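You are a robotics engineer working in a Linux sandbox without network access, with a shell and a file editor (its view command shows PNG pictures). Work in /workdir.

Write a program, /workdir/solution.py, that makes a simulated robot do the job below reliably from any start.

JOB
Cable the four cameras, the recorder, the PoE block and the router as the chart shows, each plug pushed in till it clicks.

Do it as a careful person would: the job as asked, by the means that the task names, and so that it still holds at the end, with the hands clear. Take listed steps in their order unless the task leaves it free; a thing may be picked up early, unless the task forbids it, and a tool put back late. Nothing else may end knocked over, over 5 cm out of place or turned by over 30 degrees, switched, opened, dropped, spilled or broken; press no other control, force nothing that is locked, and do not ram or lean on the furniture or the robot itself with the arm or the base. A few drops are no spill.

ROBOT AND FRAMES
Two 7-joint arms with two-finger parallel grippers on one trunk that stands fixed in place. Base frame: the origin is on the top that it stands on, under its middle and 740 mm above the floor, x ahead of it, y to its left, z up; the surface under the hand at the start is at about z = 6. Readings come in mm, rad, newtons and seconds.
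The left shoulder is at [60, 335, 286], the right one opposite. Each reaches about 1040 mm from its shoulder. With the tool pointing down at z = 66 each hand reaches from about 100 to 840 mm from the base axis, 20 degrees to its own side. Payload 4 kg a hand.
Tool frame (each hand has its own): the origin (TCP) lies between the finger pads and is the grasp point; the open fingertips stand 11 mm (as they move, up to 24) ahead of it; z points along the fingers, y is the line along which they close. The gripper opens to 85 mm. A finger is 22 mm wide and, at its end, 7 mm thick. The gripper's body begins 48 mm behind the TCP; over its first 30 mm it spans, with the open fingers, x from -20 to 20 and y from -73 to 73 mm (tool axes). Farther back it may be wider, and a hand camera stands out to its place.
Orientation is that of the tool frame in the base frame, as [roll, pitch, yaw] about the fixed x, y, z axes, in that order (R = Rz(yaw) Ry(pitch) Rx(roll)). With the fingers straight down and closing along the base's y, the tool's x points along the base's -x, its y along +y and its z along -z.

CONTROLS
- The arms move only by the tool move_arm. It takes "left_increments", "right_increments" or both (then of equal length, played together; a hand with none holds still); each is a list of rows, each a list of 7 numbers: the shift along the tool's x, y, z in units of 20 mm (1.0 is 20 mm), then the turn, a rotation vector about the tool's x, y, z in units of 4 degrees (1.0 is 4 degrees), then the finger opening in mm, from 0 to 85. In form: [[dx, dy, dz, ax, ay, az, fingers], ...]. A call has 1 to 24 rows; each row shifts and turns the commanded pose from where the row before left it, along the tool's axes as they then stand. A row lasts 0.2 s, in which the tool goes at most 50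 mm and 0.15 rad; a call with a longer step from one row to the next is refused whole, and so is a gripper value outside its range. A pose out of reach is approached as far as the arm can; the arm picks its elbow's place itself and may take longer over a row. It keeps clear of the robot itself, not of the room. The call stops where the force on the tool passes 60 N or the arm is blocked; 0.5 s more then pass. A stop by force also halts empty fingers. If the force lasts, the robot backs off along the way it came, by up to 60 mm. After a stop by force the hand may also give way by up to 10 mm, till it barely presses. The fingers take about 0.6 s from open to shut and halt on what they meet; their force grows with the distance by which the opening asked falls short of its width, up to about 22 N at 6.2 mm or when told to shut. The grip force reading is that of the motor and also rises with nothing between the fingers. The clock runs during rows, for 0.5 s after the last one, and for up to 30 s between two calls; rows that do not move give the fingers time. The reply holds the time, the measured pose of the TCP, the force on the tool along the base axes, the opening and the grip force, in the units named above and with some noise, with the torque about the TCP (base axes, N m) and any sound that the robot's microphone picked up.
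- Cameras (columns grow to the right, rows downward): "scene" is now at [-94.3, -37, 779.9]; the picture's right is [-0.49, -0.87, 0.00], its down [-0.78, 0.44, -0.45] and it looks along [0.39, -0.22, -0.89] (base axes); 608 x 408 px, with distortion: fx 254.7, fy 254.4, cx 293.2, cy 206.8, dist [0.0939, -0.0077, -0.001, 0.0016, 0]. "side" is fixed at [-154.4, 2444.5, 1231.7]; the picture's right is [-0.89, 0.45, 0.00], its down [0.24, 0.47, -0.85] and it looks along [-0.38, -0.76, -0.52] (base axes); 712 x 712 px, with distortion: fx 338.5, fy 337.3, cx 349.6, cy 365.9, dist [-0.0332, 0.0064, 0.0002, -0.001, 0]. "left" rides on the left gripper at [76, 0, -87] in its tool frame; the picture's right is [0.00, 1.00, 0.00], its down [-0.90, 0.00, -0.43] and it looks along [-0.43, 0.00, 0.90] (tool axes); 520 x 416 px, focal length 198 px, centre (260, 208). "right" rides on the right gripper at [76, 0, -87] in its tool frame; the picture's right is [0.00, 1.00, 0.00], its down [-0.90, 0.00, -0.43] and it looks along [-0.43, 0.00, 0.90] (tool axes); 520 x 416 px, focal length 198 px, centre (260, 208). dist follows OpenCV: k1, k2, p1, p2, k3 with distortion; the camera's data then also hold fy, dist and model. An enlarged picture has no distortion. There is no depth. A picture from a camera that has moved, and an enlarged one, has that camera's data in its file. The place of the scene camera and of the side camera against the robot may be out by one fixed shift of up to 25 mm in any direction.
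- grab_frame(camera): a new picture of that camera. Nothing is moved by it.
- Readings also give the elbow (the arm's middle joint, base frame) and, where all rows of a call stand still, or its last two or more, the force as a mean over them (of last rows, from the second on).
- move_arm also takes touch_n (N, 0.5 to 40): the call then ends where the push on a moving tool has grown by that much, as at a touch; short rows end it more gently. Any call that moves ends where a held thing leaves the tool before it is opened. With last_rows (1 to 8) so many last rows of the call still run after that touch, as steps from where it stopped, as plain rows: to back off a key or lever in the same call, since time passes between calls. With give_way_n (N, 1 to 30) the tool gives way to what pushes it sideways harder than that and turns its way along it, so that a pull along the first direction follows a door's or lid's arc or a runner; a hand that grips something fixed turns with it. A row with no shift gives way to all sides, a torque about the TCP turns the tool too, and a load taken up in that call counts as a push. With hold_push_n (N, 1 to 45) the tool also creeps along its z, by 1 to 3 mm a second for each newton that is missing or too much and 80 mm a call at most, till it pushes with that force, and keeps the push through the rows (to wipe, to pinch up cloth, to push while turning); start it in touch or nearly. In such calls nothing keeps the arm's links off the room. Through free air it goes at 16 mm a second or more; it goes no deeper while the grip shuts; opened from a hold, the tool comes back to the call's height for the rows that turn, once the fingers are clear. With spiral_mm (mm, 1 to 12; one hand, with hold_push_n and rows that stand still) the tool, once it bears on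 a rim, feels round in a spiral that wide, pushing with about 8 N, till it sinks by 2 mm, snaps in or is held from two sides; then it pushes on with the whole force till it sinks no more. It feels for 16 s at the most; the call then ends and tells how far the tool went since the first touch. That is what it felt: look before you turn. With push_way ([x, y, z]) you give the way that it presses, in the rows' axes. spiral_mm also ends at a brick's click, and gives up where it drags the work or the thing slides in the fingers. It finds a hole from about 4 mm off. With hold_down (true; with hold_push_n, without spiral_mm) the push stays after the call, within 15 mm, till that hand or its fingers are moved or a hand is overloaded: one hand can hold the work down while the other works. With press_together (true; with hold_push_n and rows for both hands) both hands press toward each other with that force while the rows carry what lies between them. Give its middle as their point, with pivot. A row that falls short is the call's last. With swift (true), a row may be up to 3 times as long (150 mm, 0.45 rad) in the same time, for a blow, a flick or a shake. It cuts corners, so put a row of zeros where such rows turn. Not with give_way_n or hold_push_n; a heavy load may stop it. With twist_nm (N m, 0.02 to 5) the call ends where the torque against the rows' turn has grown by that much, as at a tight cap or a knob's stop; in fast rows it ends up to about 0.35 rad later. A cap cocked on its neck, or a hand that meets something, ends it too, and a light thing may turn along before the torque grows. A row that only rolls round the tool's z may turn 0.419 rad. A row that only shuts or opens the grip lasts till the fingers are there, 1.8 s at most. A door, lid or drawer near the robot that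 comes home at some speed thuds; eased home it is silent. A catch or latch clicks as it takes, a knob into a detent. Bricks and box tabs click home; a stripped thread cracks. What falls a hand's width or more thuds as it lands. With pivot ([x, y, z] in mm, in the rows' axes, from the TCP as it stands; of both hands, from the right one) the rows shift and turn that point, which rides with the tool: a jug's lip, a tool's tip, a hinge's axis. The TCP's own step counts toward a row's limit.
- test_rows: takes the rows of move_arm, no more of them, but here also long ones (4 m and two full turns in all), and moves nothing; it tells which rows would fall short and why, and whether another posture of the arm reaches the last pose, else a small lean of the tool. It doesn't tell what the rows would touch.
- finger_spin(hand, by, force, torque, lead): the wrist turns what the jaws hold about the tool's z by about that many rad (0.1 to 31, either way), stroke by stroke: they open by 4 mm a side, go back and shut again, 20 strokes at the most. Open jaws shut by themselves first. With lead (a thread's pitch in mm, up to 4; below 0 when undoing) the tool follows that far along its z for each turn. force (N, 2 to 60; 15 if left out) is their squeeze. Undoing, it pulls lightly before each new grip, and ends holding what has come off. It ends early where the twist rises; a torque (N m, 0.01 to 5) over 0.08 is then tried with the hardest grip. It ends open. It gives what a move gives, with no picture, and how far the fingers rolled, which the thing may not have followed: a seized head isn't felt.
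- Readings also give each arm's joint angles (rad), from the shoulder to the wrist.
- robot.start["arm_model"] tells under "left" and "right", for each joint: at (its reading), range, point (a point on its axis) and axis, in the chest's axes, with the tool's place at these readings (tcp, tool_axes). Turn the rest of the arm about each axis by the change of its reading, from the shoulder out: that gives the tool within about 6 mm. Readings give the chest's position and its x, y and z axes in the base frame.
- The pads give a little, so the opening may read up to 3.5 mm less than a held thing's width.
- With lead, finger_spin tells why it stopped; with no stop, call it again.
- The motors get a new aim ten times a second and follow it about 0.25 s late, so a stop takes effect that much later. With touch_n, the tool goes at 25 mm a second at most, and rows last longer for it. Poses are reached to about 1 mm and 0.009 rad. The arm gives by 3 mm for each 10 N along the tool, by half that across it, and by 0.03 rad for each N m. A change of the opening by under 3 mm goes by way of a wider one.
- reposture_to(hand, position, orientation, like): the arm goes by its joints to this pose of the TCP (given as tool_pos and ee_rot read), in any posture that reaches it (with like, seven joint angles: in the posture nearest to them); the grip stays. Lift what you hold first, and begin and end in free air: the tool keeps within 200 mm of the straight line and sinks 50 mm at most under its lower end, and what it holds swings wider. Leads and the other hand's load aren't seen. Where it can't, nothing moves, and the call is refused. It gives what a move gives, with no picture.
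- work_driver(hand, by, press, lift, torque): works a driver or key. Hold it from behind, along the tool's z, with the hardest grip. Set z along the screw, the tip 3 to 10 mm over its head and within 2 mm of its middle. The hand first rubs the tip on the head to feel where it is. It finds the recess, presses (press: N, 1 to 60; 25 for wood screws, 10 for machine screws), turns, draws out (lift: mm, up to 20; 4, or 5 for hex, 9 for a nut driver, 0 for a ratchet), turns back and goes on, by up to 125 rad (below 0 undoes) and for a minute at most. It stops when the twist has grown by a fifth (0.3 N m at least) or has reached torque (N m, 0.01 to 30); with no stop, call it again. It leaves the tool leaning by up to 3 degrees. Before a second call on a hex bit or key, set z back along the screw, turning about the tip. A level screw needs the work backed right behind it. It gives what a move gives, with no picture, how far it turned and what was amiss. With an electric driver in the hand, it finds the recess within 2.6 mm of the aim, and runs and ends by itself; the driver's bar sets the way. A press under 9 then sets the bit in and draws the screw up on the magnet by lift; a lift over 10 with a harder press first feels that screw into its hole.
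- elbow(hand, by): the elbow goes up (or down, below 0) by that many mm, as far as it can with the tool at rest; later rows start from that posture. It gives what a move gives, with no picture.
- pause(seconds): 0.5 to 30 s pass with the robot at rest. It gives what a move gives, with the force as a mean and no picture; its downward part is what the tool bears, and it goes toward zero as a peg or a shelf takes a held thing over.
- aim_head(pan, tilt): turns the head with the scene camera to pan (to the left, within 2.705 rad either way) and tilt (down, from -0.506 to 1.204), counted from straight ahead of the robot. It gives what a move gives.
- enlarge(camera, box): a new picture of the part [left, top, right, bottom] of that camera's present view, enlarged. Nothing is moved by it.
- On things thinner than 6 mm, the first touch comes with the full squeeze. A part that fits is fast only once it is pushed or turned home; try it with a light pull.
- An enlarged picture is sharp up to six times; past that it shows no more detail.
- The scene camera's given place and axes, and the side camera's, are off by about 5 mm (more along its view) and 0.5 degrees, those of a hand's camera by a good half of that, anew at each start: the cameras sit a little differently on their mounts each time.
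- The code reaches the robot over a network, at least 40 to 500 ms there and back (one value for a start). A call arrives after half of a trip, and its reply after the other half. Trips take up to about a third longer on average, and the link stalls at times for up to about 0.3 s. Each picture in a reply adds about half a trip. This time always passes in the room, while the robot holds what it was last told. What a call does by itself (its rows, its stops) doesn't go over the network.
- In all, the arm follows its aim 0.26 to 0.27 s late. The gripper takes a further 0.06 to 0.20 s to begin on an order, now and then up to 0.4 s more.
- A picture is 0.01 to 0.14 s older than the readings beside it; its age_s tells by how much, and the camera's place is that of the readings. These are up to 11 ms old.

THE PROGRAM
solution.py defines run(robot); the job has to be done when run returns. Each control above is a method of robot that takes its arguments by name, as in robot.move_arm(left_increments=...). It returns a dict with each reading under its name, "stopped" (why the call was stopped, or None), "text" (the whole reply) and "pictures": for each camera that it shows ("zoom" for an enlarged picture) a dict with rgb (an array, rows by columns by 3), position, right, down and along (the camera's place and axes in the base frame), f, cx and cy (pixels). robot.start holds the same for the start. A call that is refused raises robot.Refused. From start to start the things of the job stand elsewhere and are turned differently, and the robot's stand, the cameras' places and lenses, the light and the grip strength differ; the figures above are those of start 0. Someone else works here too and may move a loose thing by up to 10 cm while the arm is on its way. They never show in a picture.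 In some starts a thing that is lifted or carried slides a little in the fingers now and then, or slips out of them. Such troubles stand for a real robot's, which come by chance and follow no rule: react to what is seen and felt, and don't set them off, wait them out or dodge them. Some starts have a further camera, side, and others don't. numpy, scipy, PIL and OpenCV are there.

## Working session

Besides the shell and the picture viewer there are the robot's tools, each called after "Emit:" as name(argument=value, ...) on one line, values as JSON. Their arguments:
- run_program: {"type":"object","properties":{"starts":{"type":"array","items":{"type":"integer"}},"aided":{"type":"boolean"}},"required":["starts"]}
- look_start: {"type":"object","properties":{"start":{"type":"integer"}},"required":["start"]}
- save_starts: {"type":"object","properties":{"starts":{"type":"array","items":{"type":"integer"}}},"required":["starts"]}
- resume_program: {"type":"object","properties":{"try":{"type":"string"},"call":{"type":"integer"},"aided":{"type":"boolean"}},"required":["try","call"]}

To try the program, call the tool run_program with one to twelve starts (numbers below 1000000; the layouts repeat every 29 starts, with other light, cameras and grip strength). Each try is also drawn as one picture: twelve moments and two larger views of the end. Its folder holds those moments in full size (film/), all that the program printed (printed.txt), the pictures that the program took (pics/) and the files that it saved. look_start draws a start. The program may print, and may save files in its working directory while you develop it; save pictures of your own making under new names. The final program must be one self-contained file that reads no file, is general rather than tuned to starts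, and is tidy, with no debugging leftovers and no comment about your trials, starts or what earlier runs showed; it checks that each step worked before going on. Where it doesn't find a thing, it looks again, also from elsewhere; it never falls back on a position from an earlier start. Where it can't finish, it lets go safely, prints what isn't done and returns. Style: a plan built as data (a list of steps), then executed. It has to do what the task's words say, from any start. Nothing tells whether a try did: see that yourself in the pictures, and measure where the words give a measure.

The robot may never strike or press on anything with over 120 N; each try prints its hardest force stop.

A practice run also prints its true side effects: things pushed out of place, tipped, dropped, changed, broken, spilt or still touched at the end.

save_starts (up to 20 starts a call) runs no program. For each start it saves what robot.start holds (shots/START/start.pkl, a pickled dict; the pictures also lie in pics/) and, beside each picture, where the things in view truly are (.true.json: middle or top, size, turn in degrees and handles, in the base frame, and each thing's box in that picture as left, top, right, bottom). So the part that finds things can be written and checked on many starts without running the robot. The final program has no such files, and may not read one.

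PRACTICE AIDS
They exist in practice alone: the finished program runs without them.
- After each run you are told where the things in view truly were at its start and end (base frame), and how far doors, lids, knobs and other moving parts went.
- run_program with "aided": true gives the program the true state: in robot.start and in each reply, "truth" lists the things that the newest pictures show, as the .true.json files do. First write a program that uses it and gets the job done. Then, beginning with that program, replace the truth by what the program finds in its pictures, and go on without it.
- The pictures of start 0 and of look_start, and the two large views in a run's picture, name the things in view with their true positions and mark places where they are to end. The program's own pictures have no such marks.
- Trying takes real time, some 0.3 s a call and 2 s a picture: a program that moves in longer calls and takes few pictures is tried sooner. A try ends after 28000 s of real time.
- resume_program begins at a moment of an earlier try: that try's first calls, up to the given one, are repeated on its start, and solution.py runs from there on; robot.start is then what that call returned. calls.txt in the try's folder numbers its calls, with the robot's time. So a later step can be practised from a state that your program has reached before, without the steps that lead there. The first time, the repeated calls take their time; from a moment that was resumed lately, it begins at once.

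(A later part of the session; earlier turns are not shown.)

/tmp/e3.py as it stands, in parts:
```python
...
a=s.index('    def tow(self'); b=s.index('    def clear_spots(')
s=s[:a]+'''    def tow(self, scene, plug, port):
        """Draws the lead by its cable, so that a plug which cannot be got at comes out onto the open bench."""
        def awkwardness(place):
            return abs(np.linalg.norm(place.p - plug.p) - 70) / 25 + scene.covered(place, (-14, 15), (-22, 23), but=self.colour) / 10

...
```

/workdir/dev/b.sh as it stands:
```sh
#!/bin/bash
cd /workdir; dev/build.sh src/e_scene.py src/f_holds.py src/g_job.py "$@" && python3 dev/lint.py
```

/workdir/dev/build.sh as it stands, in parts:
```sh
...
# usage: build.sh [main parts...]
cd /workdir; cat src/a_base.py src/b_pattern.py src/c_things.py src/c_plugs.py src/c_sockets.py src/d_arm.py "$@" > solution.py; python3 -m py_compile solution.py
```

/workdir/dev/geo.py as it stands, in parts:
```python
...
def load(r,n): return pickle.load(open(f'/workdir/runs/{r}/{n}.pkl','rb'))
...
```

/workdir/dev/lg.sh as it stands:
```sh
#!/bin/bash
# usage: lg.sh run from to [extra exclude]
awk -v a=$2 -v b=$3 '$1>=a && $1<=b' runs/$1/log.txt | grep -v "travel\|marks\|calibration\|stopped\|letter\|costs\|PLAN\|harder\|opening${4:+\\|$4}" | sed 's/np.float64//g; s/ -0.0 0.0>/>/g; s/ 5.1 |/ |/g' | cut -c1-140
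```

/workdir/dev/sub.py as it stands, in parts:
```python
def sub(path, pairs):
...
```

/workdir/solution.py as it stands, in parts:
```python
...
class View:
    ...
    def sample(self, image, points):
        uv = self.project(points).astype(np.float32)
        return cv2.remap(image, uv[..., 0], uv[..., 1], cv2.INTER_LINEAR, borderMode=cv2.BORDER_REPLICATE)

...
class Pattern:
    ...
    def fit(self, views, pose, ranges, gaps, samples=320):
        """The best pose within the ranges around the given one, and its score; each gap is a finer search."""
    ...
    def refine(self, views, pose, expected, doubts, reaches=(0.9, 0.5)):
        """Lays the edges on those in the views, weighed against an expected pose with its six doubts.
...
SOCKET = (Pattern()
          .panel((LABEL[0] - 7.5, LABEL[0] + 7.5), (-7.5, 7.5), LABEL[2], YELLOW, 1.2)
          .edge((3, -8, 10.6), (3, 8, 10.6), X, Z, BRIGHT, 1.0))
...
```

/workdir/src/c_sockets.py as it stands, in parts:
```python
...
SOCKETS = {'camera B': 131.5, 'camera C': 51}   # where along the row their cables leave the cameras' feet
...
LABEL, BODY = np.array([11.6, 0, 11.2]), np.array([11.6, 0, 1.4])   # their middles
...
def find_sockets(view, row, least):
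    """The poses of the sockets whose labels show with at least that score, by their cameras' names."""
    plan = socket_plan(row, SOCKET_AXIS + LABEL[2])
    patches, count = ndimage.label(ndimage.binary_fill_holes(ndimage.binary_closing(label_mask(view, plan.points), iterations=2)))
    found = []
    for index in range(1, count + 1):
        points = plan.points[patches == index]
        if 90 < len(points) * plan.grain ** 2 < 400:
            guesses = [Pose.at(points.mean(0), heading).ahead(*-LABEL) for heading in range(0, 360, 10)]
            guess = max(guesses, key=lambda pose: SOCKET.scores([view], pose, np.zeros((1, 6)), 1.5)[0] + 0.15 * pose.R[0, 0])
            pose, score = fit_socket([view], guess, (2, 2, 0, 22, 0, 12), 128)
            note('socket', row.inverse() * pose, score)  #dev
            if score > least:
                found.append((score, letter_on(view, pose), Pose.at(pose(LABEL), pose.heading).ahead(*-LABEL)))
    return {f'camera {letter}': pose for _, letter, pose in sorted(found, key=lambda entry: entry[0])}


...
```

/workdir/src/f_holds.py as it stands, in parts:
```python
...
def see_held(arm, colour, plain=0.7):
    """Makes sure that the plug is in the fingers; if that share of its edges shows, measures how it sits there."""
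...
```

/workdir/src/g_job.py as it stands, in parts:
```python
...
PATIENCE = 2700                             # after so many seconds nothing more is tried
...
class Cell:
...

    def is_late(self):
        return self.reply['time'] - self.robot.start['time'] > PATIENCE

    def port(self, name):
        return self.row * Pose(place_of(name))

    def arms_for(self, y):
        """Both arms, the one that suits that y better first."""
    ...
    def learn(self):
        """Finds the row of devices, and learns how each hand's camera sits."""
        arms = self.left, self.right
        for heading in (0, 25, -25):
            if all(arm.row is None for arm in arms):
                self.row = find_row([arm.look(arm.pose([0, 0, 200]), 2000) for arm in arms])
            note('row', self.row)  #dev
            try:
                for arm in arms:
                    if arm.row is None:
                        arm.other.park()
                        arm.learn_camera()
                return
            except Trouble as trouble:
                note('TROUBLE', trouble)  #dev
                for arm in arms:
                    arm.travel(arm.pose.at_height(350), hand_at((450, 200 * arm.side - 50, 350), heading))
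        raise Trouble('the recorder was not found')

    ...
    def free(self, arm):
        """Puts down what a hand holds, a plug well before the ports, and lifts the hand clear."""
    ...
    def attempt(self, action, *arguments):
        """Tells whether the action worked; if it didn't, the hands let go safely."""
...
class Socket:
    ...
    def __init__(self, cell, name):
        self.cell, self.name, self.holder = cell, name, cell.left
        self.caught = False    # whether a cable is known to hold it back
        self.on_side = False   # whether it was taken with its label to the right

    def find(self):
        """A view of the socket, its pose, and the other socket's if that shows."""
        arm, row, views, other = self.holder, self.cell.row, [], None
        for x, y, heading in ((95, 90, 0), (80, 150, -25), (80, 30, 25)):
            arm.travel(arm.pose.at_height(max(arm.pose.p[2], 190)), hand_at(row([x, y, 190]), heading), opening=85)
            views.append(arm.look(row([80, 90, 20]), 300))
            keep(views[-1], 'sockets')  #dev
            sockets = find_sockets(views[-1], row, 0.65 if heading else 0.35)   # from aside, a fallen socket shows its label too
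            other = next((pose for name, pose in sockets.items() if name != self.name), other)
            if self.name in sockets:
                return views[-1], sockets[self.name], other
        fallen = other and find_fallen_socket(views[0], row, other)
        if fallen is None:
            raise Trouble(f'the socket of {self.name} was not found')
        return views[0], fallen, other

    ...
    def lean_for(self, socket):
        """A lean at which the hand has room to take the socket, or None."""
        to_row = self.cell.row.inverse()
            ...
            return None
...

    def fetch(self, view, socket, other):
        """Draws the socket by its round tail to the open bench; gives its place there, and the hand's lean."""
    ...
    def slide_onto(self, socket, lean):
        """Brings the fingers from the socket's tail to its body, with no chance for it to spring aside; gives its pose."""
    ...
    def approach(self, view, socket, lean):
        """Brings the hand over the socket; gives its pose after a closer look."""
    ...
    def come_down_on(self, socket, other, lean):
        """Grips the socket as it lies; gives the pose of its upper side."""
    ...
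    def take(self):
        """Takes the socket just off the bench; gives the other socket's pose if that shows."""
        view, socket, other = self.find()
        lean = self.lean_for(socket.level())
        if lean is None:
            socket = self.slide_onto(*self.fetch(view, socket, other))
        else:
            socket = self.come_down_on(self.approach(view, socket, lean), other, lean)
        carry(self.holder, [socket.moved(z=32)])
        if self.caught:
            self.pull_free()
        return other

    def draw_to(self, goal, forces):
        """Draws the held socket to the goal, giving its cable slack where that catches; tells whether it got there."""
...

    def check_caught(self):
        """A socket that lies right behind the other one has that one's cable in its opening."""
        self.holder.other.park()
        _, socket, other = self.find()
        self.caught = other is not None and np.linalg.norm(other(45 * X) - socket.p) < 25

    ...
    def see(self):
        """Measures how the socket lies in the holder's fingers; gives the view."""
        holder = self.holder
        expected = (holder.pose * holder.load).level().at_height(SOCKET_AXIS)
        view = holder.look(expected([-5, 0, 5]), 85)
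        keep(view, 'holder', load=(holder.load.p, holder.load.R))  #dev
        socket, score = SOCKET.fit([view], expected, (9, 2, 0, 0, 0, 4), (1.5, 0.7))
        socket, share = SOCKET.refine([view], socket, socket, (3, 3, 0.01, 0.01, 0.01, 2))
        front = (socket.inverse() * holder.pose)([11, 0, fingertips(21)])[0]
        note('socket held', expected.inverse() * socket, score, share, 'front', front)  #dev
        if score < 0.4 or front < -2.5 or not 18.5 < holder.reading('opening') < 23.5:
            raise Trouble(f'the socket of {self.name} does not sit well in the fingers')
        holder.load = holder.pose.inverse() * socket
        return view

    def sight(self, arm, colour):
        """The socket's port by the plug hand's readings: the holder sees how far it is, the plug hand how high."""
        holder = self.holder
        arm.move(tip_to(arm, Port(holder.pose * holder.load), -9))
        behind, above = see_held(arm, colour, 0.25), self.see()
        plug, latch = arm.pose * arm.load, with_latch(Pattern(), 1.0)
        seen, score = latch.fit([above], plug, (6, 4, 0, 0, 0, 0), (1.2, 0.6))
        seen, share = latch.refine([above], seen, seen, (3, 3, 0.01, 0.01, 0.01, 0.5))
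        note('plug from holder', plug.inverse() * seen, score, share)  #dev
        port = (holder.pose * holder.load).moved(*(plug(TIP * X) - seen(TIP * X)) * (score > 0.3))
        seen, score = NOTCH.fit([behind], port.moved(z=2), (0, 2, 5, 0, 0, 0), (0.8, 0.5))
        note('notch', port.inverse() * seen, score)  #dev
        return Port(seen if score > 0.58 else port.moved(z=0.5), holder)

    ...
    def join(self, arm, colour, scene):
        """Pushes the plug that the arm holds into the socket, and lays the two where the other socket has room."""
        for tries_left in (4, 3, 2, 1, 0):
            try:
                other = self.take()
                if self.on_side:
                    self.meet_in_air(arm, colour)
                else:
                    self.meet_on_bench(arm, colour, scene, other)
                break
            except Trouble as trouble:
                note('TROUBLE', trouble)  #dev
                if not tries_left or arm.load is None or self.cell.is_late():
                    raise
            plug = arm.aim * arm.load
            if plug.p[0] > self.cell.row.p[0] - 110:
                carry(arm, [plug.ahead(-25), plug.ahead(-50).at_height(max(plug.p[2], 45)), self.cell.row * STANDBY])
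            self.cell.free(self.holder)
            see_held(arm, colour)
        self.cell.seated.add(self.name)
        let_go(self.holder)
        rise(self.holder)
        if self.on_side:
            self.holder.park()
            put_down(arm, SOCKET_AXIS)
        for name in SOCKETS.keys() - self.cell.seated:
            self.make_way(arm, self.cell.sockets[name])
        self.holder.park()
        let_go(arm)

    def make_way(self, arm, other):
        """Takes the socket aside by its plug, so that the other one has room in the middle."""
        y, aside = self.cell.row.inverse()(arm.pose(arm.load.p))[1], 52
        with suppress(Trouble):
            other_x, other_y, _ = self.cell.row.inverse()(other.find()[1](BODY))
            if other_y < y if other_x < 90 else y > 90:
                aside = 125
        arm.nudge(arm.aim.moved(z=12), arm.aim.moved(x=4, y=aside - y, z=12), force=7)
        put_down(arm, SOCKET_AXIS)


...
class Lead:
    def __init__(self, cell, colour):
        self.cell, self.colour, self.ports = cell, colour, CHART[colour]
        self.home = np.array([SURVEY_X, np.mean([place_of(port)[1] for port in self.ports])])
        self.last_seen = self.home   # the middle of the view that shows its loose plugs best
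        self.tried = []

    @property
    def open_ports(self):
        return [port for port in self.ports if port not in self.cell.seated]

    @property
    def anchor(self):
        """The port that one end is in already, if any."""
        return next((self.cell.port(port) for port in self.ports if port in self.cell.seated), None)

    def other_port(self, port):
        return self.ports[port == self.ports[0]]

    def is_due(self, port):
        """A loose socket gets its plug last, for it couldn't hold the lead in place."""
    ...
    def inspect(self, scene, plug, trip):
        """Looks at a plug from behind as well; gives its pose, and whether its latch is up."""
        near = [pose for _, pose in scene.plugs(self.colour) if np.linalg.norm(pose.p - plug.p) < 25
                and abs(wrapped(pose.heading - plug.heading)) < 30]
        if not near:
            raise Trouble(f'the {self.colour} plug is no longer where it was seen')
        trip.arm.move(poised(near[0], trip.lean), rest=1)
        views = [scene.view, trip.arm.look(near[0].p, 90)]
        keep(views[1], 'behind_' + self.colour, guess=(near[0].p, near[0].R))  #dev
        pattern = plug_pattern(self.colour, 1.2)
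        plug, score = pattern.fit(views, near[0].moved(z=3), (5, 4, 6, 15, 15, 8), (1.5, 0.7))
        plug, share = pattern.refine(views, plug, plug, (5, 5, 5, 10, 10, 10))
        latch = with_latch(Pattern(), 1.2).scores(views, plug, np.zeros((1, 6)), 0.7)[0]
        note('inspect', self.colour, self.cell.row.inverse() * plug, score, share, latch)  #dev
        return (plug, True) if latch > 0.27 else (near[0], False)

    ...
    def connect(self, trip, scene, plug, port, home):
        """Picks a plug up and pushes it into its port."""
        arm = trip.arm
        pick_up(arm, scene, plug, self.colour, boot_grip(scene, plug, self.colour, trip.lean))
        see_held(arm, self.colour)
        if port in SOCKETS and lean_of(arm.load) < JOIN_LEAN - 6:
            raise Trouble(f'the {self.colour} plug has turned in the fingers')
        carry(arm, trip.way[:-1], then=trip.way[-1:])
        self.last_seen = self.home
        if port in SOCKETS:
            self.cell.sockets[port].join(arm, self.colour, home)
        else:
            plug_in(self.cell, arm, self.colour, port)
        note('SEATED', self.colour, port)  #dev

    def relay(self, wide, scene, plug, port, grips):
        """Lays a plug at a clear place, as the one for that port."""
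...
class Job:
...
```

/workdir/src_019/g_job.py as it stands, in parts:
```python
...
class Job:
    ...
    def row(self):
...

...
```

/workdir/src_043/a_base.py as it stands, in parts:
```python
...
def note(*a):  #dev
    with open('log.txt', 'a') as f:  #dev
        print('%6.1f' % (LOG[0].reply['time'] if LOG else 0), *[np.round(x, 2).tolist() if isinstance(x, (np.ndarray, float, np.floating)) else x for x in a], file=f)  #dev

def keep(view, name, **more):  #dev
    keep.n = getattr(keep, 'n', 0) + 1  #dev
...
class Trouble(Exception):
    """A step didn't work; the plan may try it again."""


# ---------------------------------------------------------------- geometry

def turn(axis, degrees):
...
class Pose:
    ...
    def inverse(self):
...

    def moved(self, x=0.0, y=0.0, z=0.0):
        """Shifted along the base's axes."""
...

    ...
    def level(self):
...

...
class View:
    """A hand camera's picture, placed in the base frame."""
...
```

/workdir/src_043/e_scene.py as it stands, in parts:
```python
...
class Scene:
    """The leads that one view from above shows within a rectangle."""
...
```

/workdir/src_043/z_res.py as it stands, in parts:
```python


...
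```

```bash
cd /workdir && cat src/z_res.py; sed -n '112,125p' runs/045_start139/calls.txt; grep -n "calibration" runs/045_start139/log.txt; cat src/c_plugs.py | head -100
```

```text
def run(robot):
    global CAP
    import os, glob
    CAP = robot.start['time'] + 290
    job = Job(robot); cell = job.cell
    d = pickle.load(open(sorted(glob.glob('/workdir/runs/033_start%s/*_sockets.pkl' % re.findall(r'start(\d+)', os.getcwd())[0]))[0], 'rb'))
    cell.row = cell.left.row = Pose(*d['row']); cell.left.correction, cell.left.shift = Pose(*d['corr']), d['shift']
    cell.right.parked = True
    cell.left.park(); cell.right.learn_camera()
    B = cell.sockets['camera B']
    def go():
        lead = job.leads['orange']
        wide = cell.survey((SURVEY_X, 170))
        plug = min((p for s, p in wide.plugs('orange')[:2]), key=lambda p: p.p[1])
        inside = cell.port('camera B').ahead(SEATED - TIP)
        trip = lead.trip(plug, [*swung(plug, cell.row * STANDBY.moved(y=90), wrapped(-plug.heading)), inside], [cell.right], [JOIN_LEAN])
        scene = lead.look_down(plug, trip)
        plug, up = lead.inspect(scene, plug, trip)
        lead.connect(trip, scene, plug, 'camera B', wide)
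        B.find()
    cell.attempt(go)
    note('END')
112 238.3 s move_arm
113 242.6 s move_arm
114 242.9 s enlarge
115 245.1 s move_arm
116 245.3 s enlarge
117 246.6 s move_arm
118 251.8 s reposture_to
119 255.1 s reposture_to
120 258.0 s reposture_to
121 259.2 s move_arm
122 259.5 s enlarge
123 261.8 s move_arm
124 263.3 s reposture_to
125 264.9 s move_arm
22:  40.7 calibration [3.56, -3.12, 3.43, 0.14, 0.16, 0.12, 415.27, 152.79, -0.67, 0.04] 0.21
28:  40.7 calibration [3.55, -3.04, 3.45, 0.17, 0.17, 0.12, 415.26, 152.79, -0.66, 0.03] 0.22
47:  66.8 calibration [0.5, 0.8, 0.02, 0.24, 0.25, -0.07, 415.28, 152.53, 0.29, 0.11] 0.27
53:  66.8 calibration [0.5, 0.8, 0.02, 0.24, 0.25, -0.07, 415.28, 152.53, 0.29, 0.11] 0.27


# ---------------------------------------------------------------- the leads
# A plug's origin is in its middle.

TIP, SEATED = 22.3, 12.5   # the plug's tip, and how far that goes into a port
BOOT = -3.5                # the middle of the block that the fingers hold

# Each lead's colour against the bench's, as logarithms of red, green and blue, and the cue for its edges.
Colour = namedtuple('Colour', 'tint cue')
COLOURS = {'white': Colour((0.37, 0.34, 0.29), 2 * BRIGHT),
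           'black': Colour((-1.0, -1.03, -1.06), -BRIGHT),
           'red': Colour((0.06, -0.78, -0.85), np.array([0.8, -0.4, -0.4])),
           'orange': Colour((0.25, -0.28, -0.79), np.array([0.7, 0.0, -0.7])),
           'pink': Colour((0.33, -0.11, 0.01), np.array([1.6, -1.2, -0.4])),
           'purple': Colour((-0.35, -0.67, -0.14), np.array([0.2, -1.4, 1.2]))}
SHADES = (0, -0.25, -0.45)   # the bench itself, and shadows on it


def with_latch(pattern, spacing):
    pattern.edge((22.4, -2.6, 5.3), (22.4, 2.6, 5.3), -X, Z, BRIGHT, spacing / 2)
    for side in (1, -1):
        pattern.edge((12.3, side * 2.93, 5.5), (22, side * 2.93, 5.2), -side * Y, Z, BRIGHT, spacing)
        pattern.edge((11.9, side * 1.9, 5.6), (11.9, side * 2.7, 5.6), X, Z, BRIGHT, spacing / 2)
        pattern.edge((3.5, side * 1.6, 7.6), (11.5, side * 1.6, 5.9), -side * Y, Z, BRIGHT, spacing)
    return pattern.edge((2.7, -1.3, 7.6), (2.7, 1.3, 7.6), X, Z, BRIGHT, spacing / 3)


def with_ribs(pattern, cue, spacing):
    for side in (1, -1):
        pattern.edge((-11, side * 5.1, 0), (-22, side * 3.5, 0), -side * Y, Z, cue, spacing)
        pattern.edge((-25, side * 2.35, 0), (-33, side * 2.35, 0), -side * Y, Z, cue, spacing)
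    return pattern


def boot_pattern(colour, spacing, half_width=6.6, top=4.8):
    """A plug's coloured part, which looks much the same whichever way up it lies."""
    cue, pattern = COLOURS[colour].cue, Pattern()
    for side in (1, -1):
        pattern.edge((-7.5, side * half_width, top - 1.5), (3, side * half_width, top - 1.5), -side * Y, Z, cue, spacing * 0.7)
        pattern.edge((3.3, side * (half_width - 2), top), (3.3, side * (half_width - 0.6), top), -X, Z, cue, spacing / 4)
    return with_ribs(pattern, cue, spacing)


def plug_pattern(colour, spacing):
    return with_latch(boot_pattern(colour, spacing), spacing)


def held_pattern(colour):
    """What shows of a plug between the fingers, where its boot lies in their shade."""
    pattern = with_ribs(with_latch(Pattern(), 1.0), COLOURS[colour].cue, 2.5)
    for side in (1, -1):
        pattern.edge((3.3, side * 2.5, 4.8), (3.3, side * 5.0, 4.8), -X, Z, -BRIGHT, 0.6)
    return pattern


def lead_masks(view, plan):
    """Where on the plan each colour shows."""
    logs, shown = plan.of(view)
    coarse = max(1, round(1.5 / plan.grain))
    levels = np.clip((logs[::coarse, ::coarse] - 2.3) * 75, 0, 255).astype(np.uint8)
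    bench = cv2.resize(cv2.medianBlur(levels, 41), logs.shape[1::-1]) / 75 + 2.3
    tints = {name: colour.tint for name, colour in COLOURS.items()}
    tints['black'] = np.log(0.28 + 17 / np.exp(bench))   # it stands out less where the bench is dim
    offs = [logs - bench - tint for tint in (*SHADES, *tints.values())]
    misfits = [off.var(-1) / 0.06 ** 2 + off.mean(-1) ** 2 / 0.2 ** 2 for off in offs]
    nearest = np.argmin(misfits, 0)
    masks = {name: (nearest == index) & shown for index, name in enumerate(COLOURS, len(SHADES))}
    dim = (nearest < len(SHADES)) & (offs[0].mean(-1) < 0.55 * tints['black'].mean(-1))   # its gleams are as light as shadows
    black = ndimage.binary_dilation(masks['black'], iterations=round(3 / plan.grain), mask=dim)
    masks['black'] = black | ndimage.binary_closing(black, iterations=round(2 / plan.grain)) & (nearest < len(SHADES))
    return masks


def find_plugs(view, plan, mask, colour):
    """(score, pose) for each plug of that colour that lies on the plan, the plainest first."""
    solid = ndimage.binary_fill_holes(ndimage.binary_closing(mask, iterations=2))
    width = ndimage.distance_transform_edt(solid) * plan.grain
    peaks = np.argwhere((width == ndimage.maximum_filter(width, round(11 / plan.grain))) & (width > 3.5) & (width < 10))
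    pattern, tried, found = plug_pattern(colour, 2.0), [], []
    for peak in sorted(peaks, key=lambda cell: -width[tuple(cell)]):
        middle = plan.points[tuple(peak)]
        if len(tried) == 8 or any(np.linalg.norm(middle - other) < 7 for other in tried):
            continue
        tried.append(middle)
        guesses = [Pose.at(middle, heading).ahead(-BOOT) for heading in range(0, 360, 10)]
        guesses.sort(key=lambda pose: -pattern.scores([view], pose, np.zeros((1, 6)), 2.0)[0])
        other = next(pose for pose in guesses if abs(wrapped(pose.heading - guesses[0].heading)) > 35)
        found.append(max((pattern.fit([view], guess, (11, 4, 0, 0, 0, 15), (1.8, 1.1), 128)[::-1]
                          for guess in (guesses[0], other)), key=lambda entry: entry[0]))
    plugs = []
    for score, pose in sorted(found, key=lambda entry: -entry[0]):
        flanks = min(plan.value(solid, pose(grid((-8, 1), y))).mean() for y in ((3, 6), (-5, -2)))
        cable = plan.value(solid, pose(grid((-40, -12), (-1, 2)))).mean()
        apart = all((np.abs(other.inverse()(pose(BOOT * X))[:2]) > (36, 8)).any() for _, other in plugs)
        if score > 0.3 and flanks > (0.3 if score > 0.5 else 0.55) and cable > 0.4 and apart:
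            plugs.append((score, pose))
    return plugs
```

```bash
cd /workdir && cp -r src src_045 && python3 - <<'E'
exec(open('dev/sub.py').read())
sub('src/c_sockets.py',[
("""    return {f'camera {letter}': pose for _, letter, pose in sorted(found, key=lambda entry: entry[0])}
""","""    sockets = {}
    for score, letter, pose in sorted(found, key=lambda entry: -entry[0]):
        if f'camera {letter}' in sockets and score > 0.5:   # a cable that lies across a label disguises its letter
            letter = 'BC'.replace(letter, '')
        if all(np.linalg.norm(pose(LABEL) - other(LABEL)) > 17 for other in sockets.values()):
            sockets.setdefault(f'camera {letter}', pose)
    return sockets
""")])
sub('src/g_job.py',[
("""        self.on_side = False   # whether it was taken with its label to the right
""","""        self.on_side = False   # whether it was taken with its label to the right
        self.misses = 0        # how often in a row the hand has failed to take it
"""),
("""        view, socket, other = self.find()
        lean = self.lean_for(socket.level())
        if lean is None:
            socket = self.slide_onto(*self.fetch(view, socket, other))
        else:
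            socket = self.come_down_on(self.approach(view, socket, lean), other, lean)
""","""        self.misses += 1
        view, socket, other = self.find()
        lean = self.lean_for(socket.level())
        if lean is None or self.misses % 4 == 3:
            socket = self.slide_onto(*self.fetch(view, socket, other))
        else:
            socket = self.come_down_on(self.approach(view, socket, lean), other, lean)
        self.misses = 0
"""),
("""    def check_caught(self):
""","""    def draw_out(self):
        \"\"\"Draws the socket to the open bench, so that it and its cable no longer lie about the other one.\"\"\"
        with suppress(Trouble):
            self.take()
            self.draw_to(self.cell.port(self.name).moved(z=20), (9, 9))
        note('DRAWN OUT', self.name)  #dev
        self.cell.free(self.holder)

    def check_caught(self):
"""),
("""            self.cell.free(self.holder)
            see_held(arm, colour)
""","""            self.cell.free(self.holder)
            if self.misses % 4 == 2 and self.neighbour.name not in self.cell.seated:
                self.neighbour.draw_out()
            see_held(arm, colour)
"""),
("""        for name in SOCKETS.keys() - self.cell.seated:
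            self.make_way(arm, self.cell.sockets[name])
""","""        if self.neighbour.name not in self.cell.seated:
            self.make_way(arm)
"""),
("def make_way(self, arm, other):","def make_way(self, arm):"),
("(other.find()[1](BODY))","(self.neighbour.find()[1](BODY))"),
("""    def find(self):
        \"\"\"A view of the socket""","""    @property
    def neighbour(self):
        return next(socket for socket in self.cell.sockets.values() if socket is not self)

    def find(self):
        \"\"\"A view of the socket"""),
])
E
cat > src/z_res.py <<'E'

def run(robot):
    global CAP
    import os, glob
    CAP = robot.start['time'] + 260
    job = Job(robot); cell = job.cell
    d = pickle.load(open('/workdir/runs/045_start139/021_sockets.pkl', 'rb'))
    cell.row = cell.left.row = Pose(*d['row']); cell.left.correction, cell.left.shift = Pose(*d['corr']), d['shift']
    d = pickle.load(open('/workdir/runs/045_start139/023_held_orange.pkl', 'rb'))
    cell.right.row = Pose(*d['row']); cell.right.correction, cell.right.shift = Pose(*d['corr']), d['shift']
    cell.right.load = Pose(*d['load']); cell.right.opening = 0.0
    cell.seated.add('recorder PoE 3')
    d = pickle.load(open('/workdir/runs/045_start139/017_survey.pkl', 'rb'))
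    middle = cell.row([*job.leads['orange'].home, 0])
    scene = Scene(View(d['pic'], d['opening'], Pose(*d['corr']), d['shift']), cell.row, middle[:2] - (190, 250), middle[:2] + (190, 250), 1.0)
    C = cell.sockets['camera C']; C.caught = True; C.misses = 1
    cell.attempt(C.join, cell.right, 'orange', scene)
    note('END', cell.seated)
E
dev/b.sh src/z_res.py
```

```text
undefined set()
unused defs set()
unknown self/arm attrs set()
unused globals set()
```

Emit:
resume_program(try="045_start139", call=114)

```text
start 139: the program ran to its end; ended at 494 s after 121 calls; force stops 0; side effects: none; picture: runs/046_start139/film.png
truly, at the start (base frame, mm): white patch lead middle [203.0, 107.0, 3.0]; first white patch plug middle [299.0, 155.0, 5.0], turned -89.0 degrees; second white patch plug middle [300.0, 63.0, 5.0], turned -89.0 degrees; red patch lead middle [189.0, -78.0, 3.0]; first red patch plug middle [286.0, -34.0, 5.0], turned -91.0 degrees; second red patch plug middle [284.0, -126.0, 5.0], turned -91.0 degrees; orange patch lead middle [219.0, 356.0, 3.0]; first orange patch plug middle [316.0, 400.0, 5.0], turned -91.0 degrees; second orange patch plug middle [314.0, 308.0, 5.0], turned -91.0 degrees; black patch lead middle [209.0, -391.0, 3.0]; first black patch plug middle [291.0, -324.0, 5.0], turned -77.0 degrees; second black patch plug middle [313.0, -413.0, 5.0], turned -77.0 degrees; purple patch lead middle [220.0, 49.0, 5.0]; first purple patch plug middle [312.0, 104.0, 5.0], turned -85.0 degrees; second purple patch plug middle [318.0, 12.0, 5.0], turned -84.0 degrees; pink patch lead middle [172.0, -184.0, 3.0]
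truly, at the end (base frame, mm): white patch lead middle [203.0, 107.0, 3.0]; first white patch plug middle [299.0, 155.0, 5.0], turned -89.0 degrees; second white patch plug middle [300.0, 63.0, 5.0], turned -89.0 degrees; red patch lead middle [189.0, -78.0, 3.0]; orange patch lead middle [315.0, 150.0, 10.0]; first orange patch plug middle [414.0, 215.0, 9.0], turned -85.0 degrees; second orange patch plug middle [405.0, 89.0, 16.0], turned -90.0 degrees; black patch lead middle [209.0, -391.0, 3.0]; purple patch lead middle [219.0, 49.0, 5.0]; first purple patch plug middle [312.0, 104.0, 5.0], turned -85.0 degrees; pink patch lead middle [172.0, -184.0, 3.0]; first orange patch plug latch middle [427.0, 217.0, 14.0], turned to -0.0 degrees (shut 0.0, open 8.0); second bench bullet lead socket middle [446.0, 218.0, 10.0], turned -85.0 degrees; first white patch plug latch middle [312.0, 155.0, 10.0], turned to -0.0 degrees (shut 0.0, open 8.0); first bench bullet lead socket middle [458.0, 298.0, 12.0], turned -116.0 degrees; second orange patch plug latch middle [418.0, 89.0, 21.0], turned to -0.0 degrees (shut 0.0, open 8.0)
truly, parts that move: first orange patch plug latch turns from 0 (shut) to 8 (open) degrees: -0 at the start, -0 to -0 on the way, -0 at the end; first white patch plug latch turns from 0 (shut) to 8 (open) degrees: -0 at the start, -0 to -0 on the way, -0 at the end; second orange patch plug latch turns from 0 (shut) to 8 (open) degrees: -0 at the start, -0 to -0 on the way, -0 at the end
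```

```bash
cd /workdir; dev/lg.sh 046_start139 0 900 'steered\|press\|#\|held orange' | cut -c1-120 | head -80; grep -n '#dev' src/[a-g]_*.py | grep -v ':\s*note(.*#dev$' | grep -v ':\s*keep(.*#dev$' | cut -c1-150
```

```text
 245.4 socket <98.3 101.9 8.4 | -20.2 -0.0 -7.6> 0.77
 245.4 socket <144.9 87.1 9.5 | -10.0 -6.6 -22.3> 0.56
 254.3 socket near <146.0 89.7 8.3 | -5.9 -4.0 -3.5> 0.64 lean 20
 254.3 gripped as False False <145.9 89.8 8.3 | -5.9>
 254.3 entry 0.0 28 0
 259.1 touched [0.62, 0.3, 11.46]
 261.6 entry 20.38 14 2
 266.1 touched [0.48, -0.22, 8.76]
 268.8 TROUBLE something lay in the fingers' way
 276.7 socket <98.4 103.8 8.4 | -21.1 -0.1 -8.4> 0.78
 276.7 socket <145.4 90.7 8.3 | -6.7 0.0 -1.2> 0.59
 285.7 socket near <98.3 105.1 8.9 | -19.9 2.6 -1.0> 0.81 lean 10
 285.7 gripped as False False <98.3 105.1 8.3 | -19.9>
 285.7 entry 0.0 28 0
 293.0 take left 21.2 [0.71, -0.08, -0.12] [0.7, 0.0, 0.0] 2.2
 299.3 DRAWN OUT camera B
 312.4 socket <41.0 111.6 9.1 | -14.1 0.7 20.5> 0.79
 312.4 socket <91.0 98.6 10.6 | -12.0 -8.9 50.7> 0.7
 312.4 FETCH <135.3 98.4 10.2 | 3.9> <64.0 98.4 12.6 | 0.0> 20
 318.9 entry 0 18 0
 325.0 take left 6.5 [-0.15, 0.37, 1.28] [0.1, 0.9, 0.3] 2.2
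 339.1 REGRIP <81.5 96.0 7.2 | 2.2 -0.2 -0.0> 2.8 <-10.4 1.7 0.0 | 1.7 0.0 0.0> 0.08
 345.0 REGRIP <71.6 94.8 9.3 | 2.1 0.0 -0.2> 2.9 <-10.8 -0.5 -0.0 | 5.7 0.0 0.0> 0.07
 350.6 REGRIP <56.8 94.9 7.3 | 2.1 0.5 -0.2> 20.8 <-12.1 -1.0 0.0 | -6.0 0.0 -0.0> 0.2
 362.3 PULLED True
 362.3 ALOFT [4, 4, 5, 6, 6, 8, 10005, 104, 11]
 382.6    NO WAY BEYOND right
 382.6    DRIFT right [-46.0, -360.0, -86.97, 306.07]
 382.6 TROUBLE the right arm has no room for its way
 407.4 socket <15.4 92.5 8.6 | -5.4 -0.7 15.9> 0.8
 407.4 socket <23.1 153.2 8.3 | -25.5 0.0 0.1> 0.79
 414.0 socket near <15.1 91.5 9.2 | -4.4 -0.1 10.6> 0.81 lean 10
 414.0 gripped as False False <15.1 91.3 8.3 | -4.4>
 414.0 entry 0.0 28 0
 420.9 take left 21.0 [0.62, 0.3, -0.02] [0.6, 0.3, 0.5] 1.9
 427.8 landed <12.5 92.3 8.3 | 0.2 0.1 0.1> [-0.3, -0.4, 1.2]
 450.6 socket held <-2.0 -0.0 -0.0 | 0.8 0.0 0.0> 0.81 1.0 front 3.8
 460.7 socket held <0.1 -0.1 -0.0 | -0.0 0.0 0.0> 0.81 1.0 front 3.75
 460.7 plug from holder <1.4 0.4 -0.0 | -0.0 -0.0 -0.0> 0.67 0.84
 460.7 notch <-0.0 0.1 2.0 | 0.0 -0.0 -0.0> 0.81
 464.4 probe [0.0, 0.0] [4.01, 0.16, -0.13] [0.8, -0.3, -1.3] [0.5, -0.4, 7.4]
 467.0 poke [0.0, 0.0] [11.63, 0.03, 0.1] [-5.2, -1.4, 0.6] 1
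 479.0 socket <14.7 95.9 8.7 | 0.8 -0.1 15.0> 0.79
 479.0 socket <23.1 154.1 8.4 | -25.7 0.2 3.9> 0.79
 493.9 END {'recorder PoE 3', 'camera C'}
src/a_base.py:7:import pickle  #dev
src/a_base.py:9:import time  #dev
src/a_base.py:22:LOG = []  #dev
src/a_base.py:23:def note(*a):  #dev
src/a_base.py:24:    with open('log.txt', 'a') as f:  #dev
src/a_base.py:25:        print('%6.1f' % (LOG[0].reply['time'] if LOG else 0), *[np.round(x, 2).tolist() if isinstance(x, (np.ndarray, float, np.float
src/a_base.py:27:def keep(view, name, **more):  #dev
src/a_base.py:28:    keep.n = getattr(keep, 'n', 0) + 1  #dev
src/a_base.py:30:    row = LOG[0].row  #dev
src/a_base.py:31:    pickle.dump(dict(view.kept, row=row and (row.p, row.R), truth=LOG[0].reply.get('truth'), time=LOG[0].reply['time'], **more), open
src/a_base.py:55:    def __repr__(self):  #dev
src/a_base.py:56:        return '<%.1f %.1f %.1f | %.1f %.1f %.1f>' % (*self.p, *self.angles)  #dev
src/a_base.py:209:        self.kept = dict(pic=picture, opening=opening, corr=(correction.p, correction.R), shift=shift)  #dev
src/g_job.py:34:        LOG[:] = [self]  #dev
src/g_job.py:46:        self.n = getattr(self, "n", 0) + 1  #dev
src/g_job.py:47:        if control != 'enlarge': pickle.dump((self.n, control, arguments, {k: v for k, v in reply.items() if k not in ('pictures', 'tr
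src/g_job.py:115:        except Exception: import traceback; note('TROUBLE CRASH', traceback.format_exc()[-600:])  #dev
src/g_job.py:974:CAP = 1850  #dev
```

```bash
cd /workdir && grep -l CRASH runs/04*/log.txt runs/03[1-3]*/log.txt; python3 - <<'E'
exec(open('dev/sub.py').read())
sub('src/g_job.py',[
("self.misses % 4 == 3","self.misses % 4 == 0"),
("""        socket, share = SOCKET.refine(""","""        socket, _ = SOCKET.refine("""),
("expected.inverse() * socket, score, share,","expected.inverse() * socket, score, _,"),
("seen, share = latch.refine","seen, _ = latch.refine"),
("plug.inverse() * seen, score, share)","plug.inverse() * seen, score, _)"),
("""        plug, score = pattern.fit(views, near[0].moved""","""        plug, _ = pattern.fit(views, near[0].moved"""),
("plug, share = pattern.refine(views","plug, _ = pattern.refine(views"),
("* plug, score, share, latch)","* plug, _, latch)"),
("""    def is_late(self):
        return self.reply['time'] - self.robot.start['time'] > PATIENCE
""","""    def is_late(self):
        return self.reply['time'] - self.robot.start['time'] > PATIENCE

    def report(self, news):
        note('TROUBLE' if isinstance(news, Exception) else 'NEWS', news)  #dev
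        print(f"{self.reply['time']:.0f} s: {news}")
"""),
("""            except Trouble as trouble:
                note('TROUBLE', trouble)  #dev
                for arm in arms:
""","""            except Trouble as trouble:
                self.report(trouble)
                for arm in arms:
"""),
("""        except Trouble as trouble:
            note('TROUBLE', trouble)  #dev
        except Exception: import traceback; note('TROUBLE CRASH', traceback.format_exc()[-600:])  #dev
""","""        except SETBACKS as trouble:
            self.report(trouble)
"""),
("""            except Trouble as trouble:
                note('TROUBLE', trouble)  #dev
                if not tries_left or arm.load is None or self.cell.is_late():
                    raise
""","""            except Trouble as trouble:
                if not tries_left or arm.load is None or self.cell.is_late():
                    raise
                self.cell.report(trouble)
"""),
("""        note('SEATED', self.colour, port)  #dev
""","""        note('SEATED', self.colour, port)  #dev
        self.cell.report(f'the {self.colour} lead is in {port}')
"""),
("""    except Trouble as trouble:
        print(trouble)
""","""    except SETBACKS as trouble:
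        job.cell.report(trouble)
"""),
("""        arm, row, views, other = self.holder""","""        arm, row, views, other = self.holder"""),
])
sub('src/a_base.py',[
("""    \"\"\"A step didn't work; the plan may try it again.\"\"\"
""","""    \"\"\"A step didn't work; the plan may try it again.\"\"\"


SETBACKS = (Trouble, ArithmeticError, LookupError, ValueError, cv2.error)   # a picture that shows too little can upset a fit
"""),
("""file=f)  #dev

def keep""","""file=f)  #dev
def keep""")])
E
cat > dev/final.sh <<'E'
#!/bin/bash
cd /workdir; dev/b.sh > /dev/null; grep -v '#dev$' solution.py > /tmp/final.py; cp /tmp/final.py solution.py; python3 -m py_compile solution.py && python3 dev/lint.py
python3 - <<'P'
import ast,re
src=open('/workdir/solution.py').read(); t=ast.parse(src)
for f in ast.walk(t):
    if isinstance(f,ast.FunctionDef):
        st={n.id for n in ast.walk(f) if isinstance(n,ast.Name) and isinstance(n.ctx,ast.Store)}|{a.arg for a in f.args.args}|{n.name for n in ast.walk(f) if isinstance(n,ast.ExceptHandler) and n.name}
        ld={n.id for n in ast.walk(f) if isinstance(n,ast.Name) and isinstance(n.ctx,ast.Load)}
        if st-ld-{'_','self'}: print('unused in',f.name,st-ld-{'_','self'})
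stored={n.attr for n in ast.walk(t) if isinstance(n,ast.Attribute) and isinstance(n.ctx,ast.Store)}
loaded={n.attr for n in ast.walk(t) if isinstance(n,ast.Attribute) and isinstance(n.ctx,ast.Load)}
print('write-only attrs',stored-loaded)
print('long lines',[(i+1,len(l)) for i,l in enumerate(src.split('\n')) if len(l)>138], 'blank runs',len(re.findall(r'\n\n\n\n',src)), 'lines',src.count('\n'))
print(re.findall(r'.*(?:pickle|open\(|truth|note\(|keep\(|CAP|start \d|trial).*',src))
P
E
chmod +x dev/final.sh; dev/final.sh; sed -n 1,30p solution.py; tail -22 solution.py; cat dev/t_smoke.py | head -40
```

```text
undefined set()
unused defs set()
unknown self/arm attrs set()
unused globals set()
write-only attrs set()
long lines [(1188, 139), (1774, 141)] blank runs 0 lines 2299
[]
"""Cables four cameras, a recorder, a PoE block and a router with six patch leads.

The hand cameras find everything. Lengths are in mm and, unless said otherwise, angles in degrees.
A thing's own frame has x along the way a plug goes in, y to the left and z up.
"""
import itertools
import re
from collections import namedtuple
from contextlib import suppress

import cv2
import numpy as np
from scipy import ndimage
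from scipy.optimize import least_squares
from scipy.spatial.distance import cdist
from scipy.spatial.transform import Rotation

X, Y, Z = np.eye(3)
DOWN = np.diag([-1.0, 1.0, -1.0])


class Trouble(Exception):
    """A step didn't work; the plan may try it again."""


SETBACKS = (Trouble, ArithmeticError, LookupError, ValueError, cv2.error)   # a picture that shows too little can upset a fit


# ---------------------------------------------------------------- geometry

        """Takes back each port about that spot which is empty while a plug of its lead lies loose."""
        scene = self.cell.survey(spot)
        for colour, ports in CHART.items():
            empty = {port for port in ports if port in PORTS and scene.is_empty(self.cell.port(port), colour)}
            if empty & self.cell.seated and any(score > 0.5 for score, _ in scene.plugs(colour)):
                self.cell.seated -= empty


def run(robot):
    job = Job(robot)
    try:
        job.cell.learn()
        for step in job.make_plan():
            step.action(*step.arguments)
    except SETBACKS as trouble:
        job.cell.report(trouble)
    for arm in (job.cell.left, job.cell.right):
        job.cell.free(arm)
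        with suppress(Trouble):
            arm.park()
    missing = [f'{colour} to {port}' for colour, lead in job.leads.items() for port in lead.open_ports]
    print('not done: ' + ', '.join(missing) if missing else 'all plugs are in')
exec(open('/workdir/dev/t_reach.py').read().split("if __name__")[0])
import traceback,collections
from multiprocessing import Pool
def keep(*a,**k): pass
def one(a):
    run,k=a; fs=sorted(glob.glob(f'/workdir/runs/{run}_start{k}/*.pkl')); j=mk(k); c=j.cell; out=[]; cnt=collections.Counter(); t0=time.time()
    c.robot.r.update({h+'_contact_force':np.zeros(3) for h in('left','right')})
    def scene_of(f):
        v=load(f); m=v.tool.p*(1,1,0)-(45,0,0); c.row=v.row
        return Scene(v,v.row,m[:2]-(190,250),m[:2]+(190,250),1.0)
    sv=[f for f in fs if 'survey' in f]; it=iter(sv[:3]); c.survey=lambda spot: scene_of(next(it)); c.row=load(sv[0]).row
    notes=[]; globals()['note']=lambda *a: notes.append(a)
    j.make_plan(); out.append(str([n[1] for n in notes if n[0]=='PLAN'][0]))
    n=0
    for i,f in enumerate(fs):
        try:
            if 'above_' in f and 'survey' in fs[i-1] and n<7:
                n+=1; col=f.split('above_')[1][:-4]; lead=j.leads[col]; wide=scene_of(fs[i-1]); t=time.time()
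                p=lead.choose(lead.picks(wide,wide,lead.loose_plugs(wide))); lead.tried=[]
                v=load(f); plug=Pose(*v.d['guess']); m=plug([-20,0,0]); sc=Scene(v,c.row,m[:2]-85,m[:2]+85,.5)
                g=boot_grip(sc,plug,col,0); cg=cable_grip(sc,plug,col,0); sp=lead.clear_spots(wide,plug,p.port)
                out.append(f'{col[:3]}:{p.kind}{p.cost:.0f}{"T" if p.trip else ""}[{" ".join("%.1f/%d"%(e.cost,e.opening) for e in g.entries)}]{time.time()-t:.0f}s')
            if 'sockets' in f and cnt['s']<4:
                cnt['s']+=1; v=load(f); ss=find_sockets(v,c.row)
                for nme,s in ss.items():
                    so=c.sockets[nme]; other=next((o for q,o in ss.items() if q!=nme),None); lean=so.lean_for(s)
                    out.append(f'{nme[-1]}{lean}'+('' if lean is None else str([(round(float(e.cost),1),e.opening) for e in so.grip(s,other,lean,False).entries[:2]]).replace(' ','')))
        except Trouble as e: out.append(f'!{e}')
        except Exception: out.append(traceback.format_exc()[-700:]); break
    return k,' '.join(out),round(time.time()-t0)
for r in Pool(2).imap(one,[(sys.argv[1],int(k)) for k in sys.argv[2:]]): print(*r,flush=True)
```

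```bash
cd /workdir && cp -r src src_047 && cp solution.py dev/solution_047.py && python3 -c "
import random
r=random.SystemRandom(); ls=r.sample(range(29),12); s=[l+29*r.randrange(10,3000) for l in ls]; print(s, ls)"
```

```text
[64803, 60404, 36533, 77436, 62845, 8082, 49655, 30618, 19633, 46309, 55395, 24079] [17, 26, 22, 6, 2, 20, 7, 23, 0, 25, 5, 9]
```

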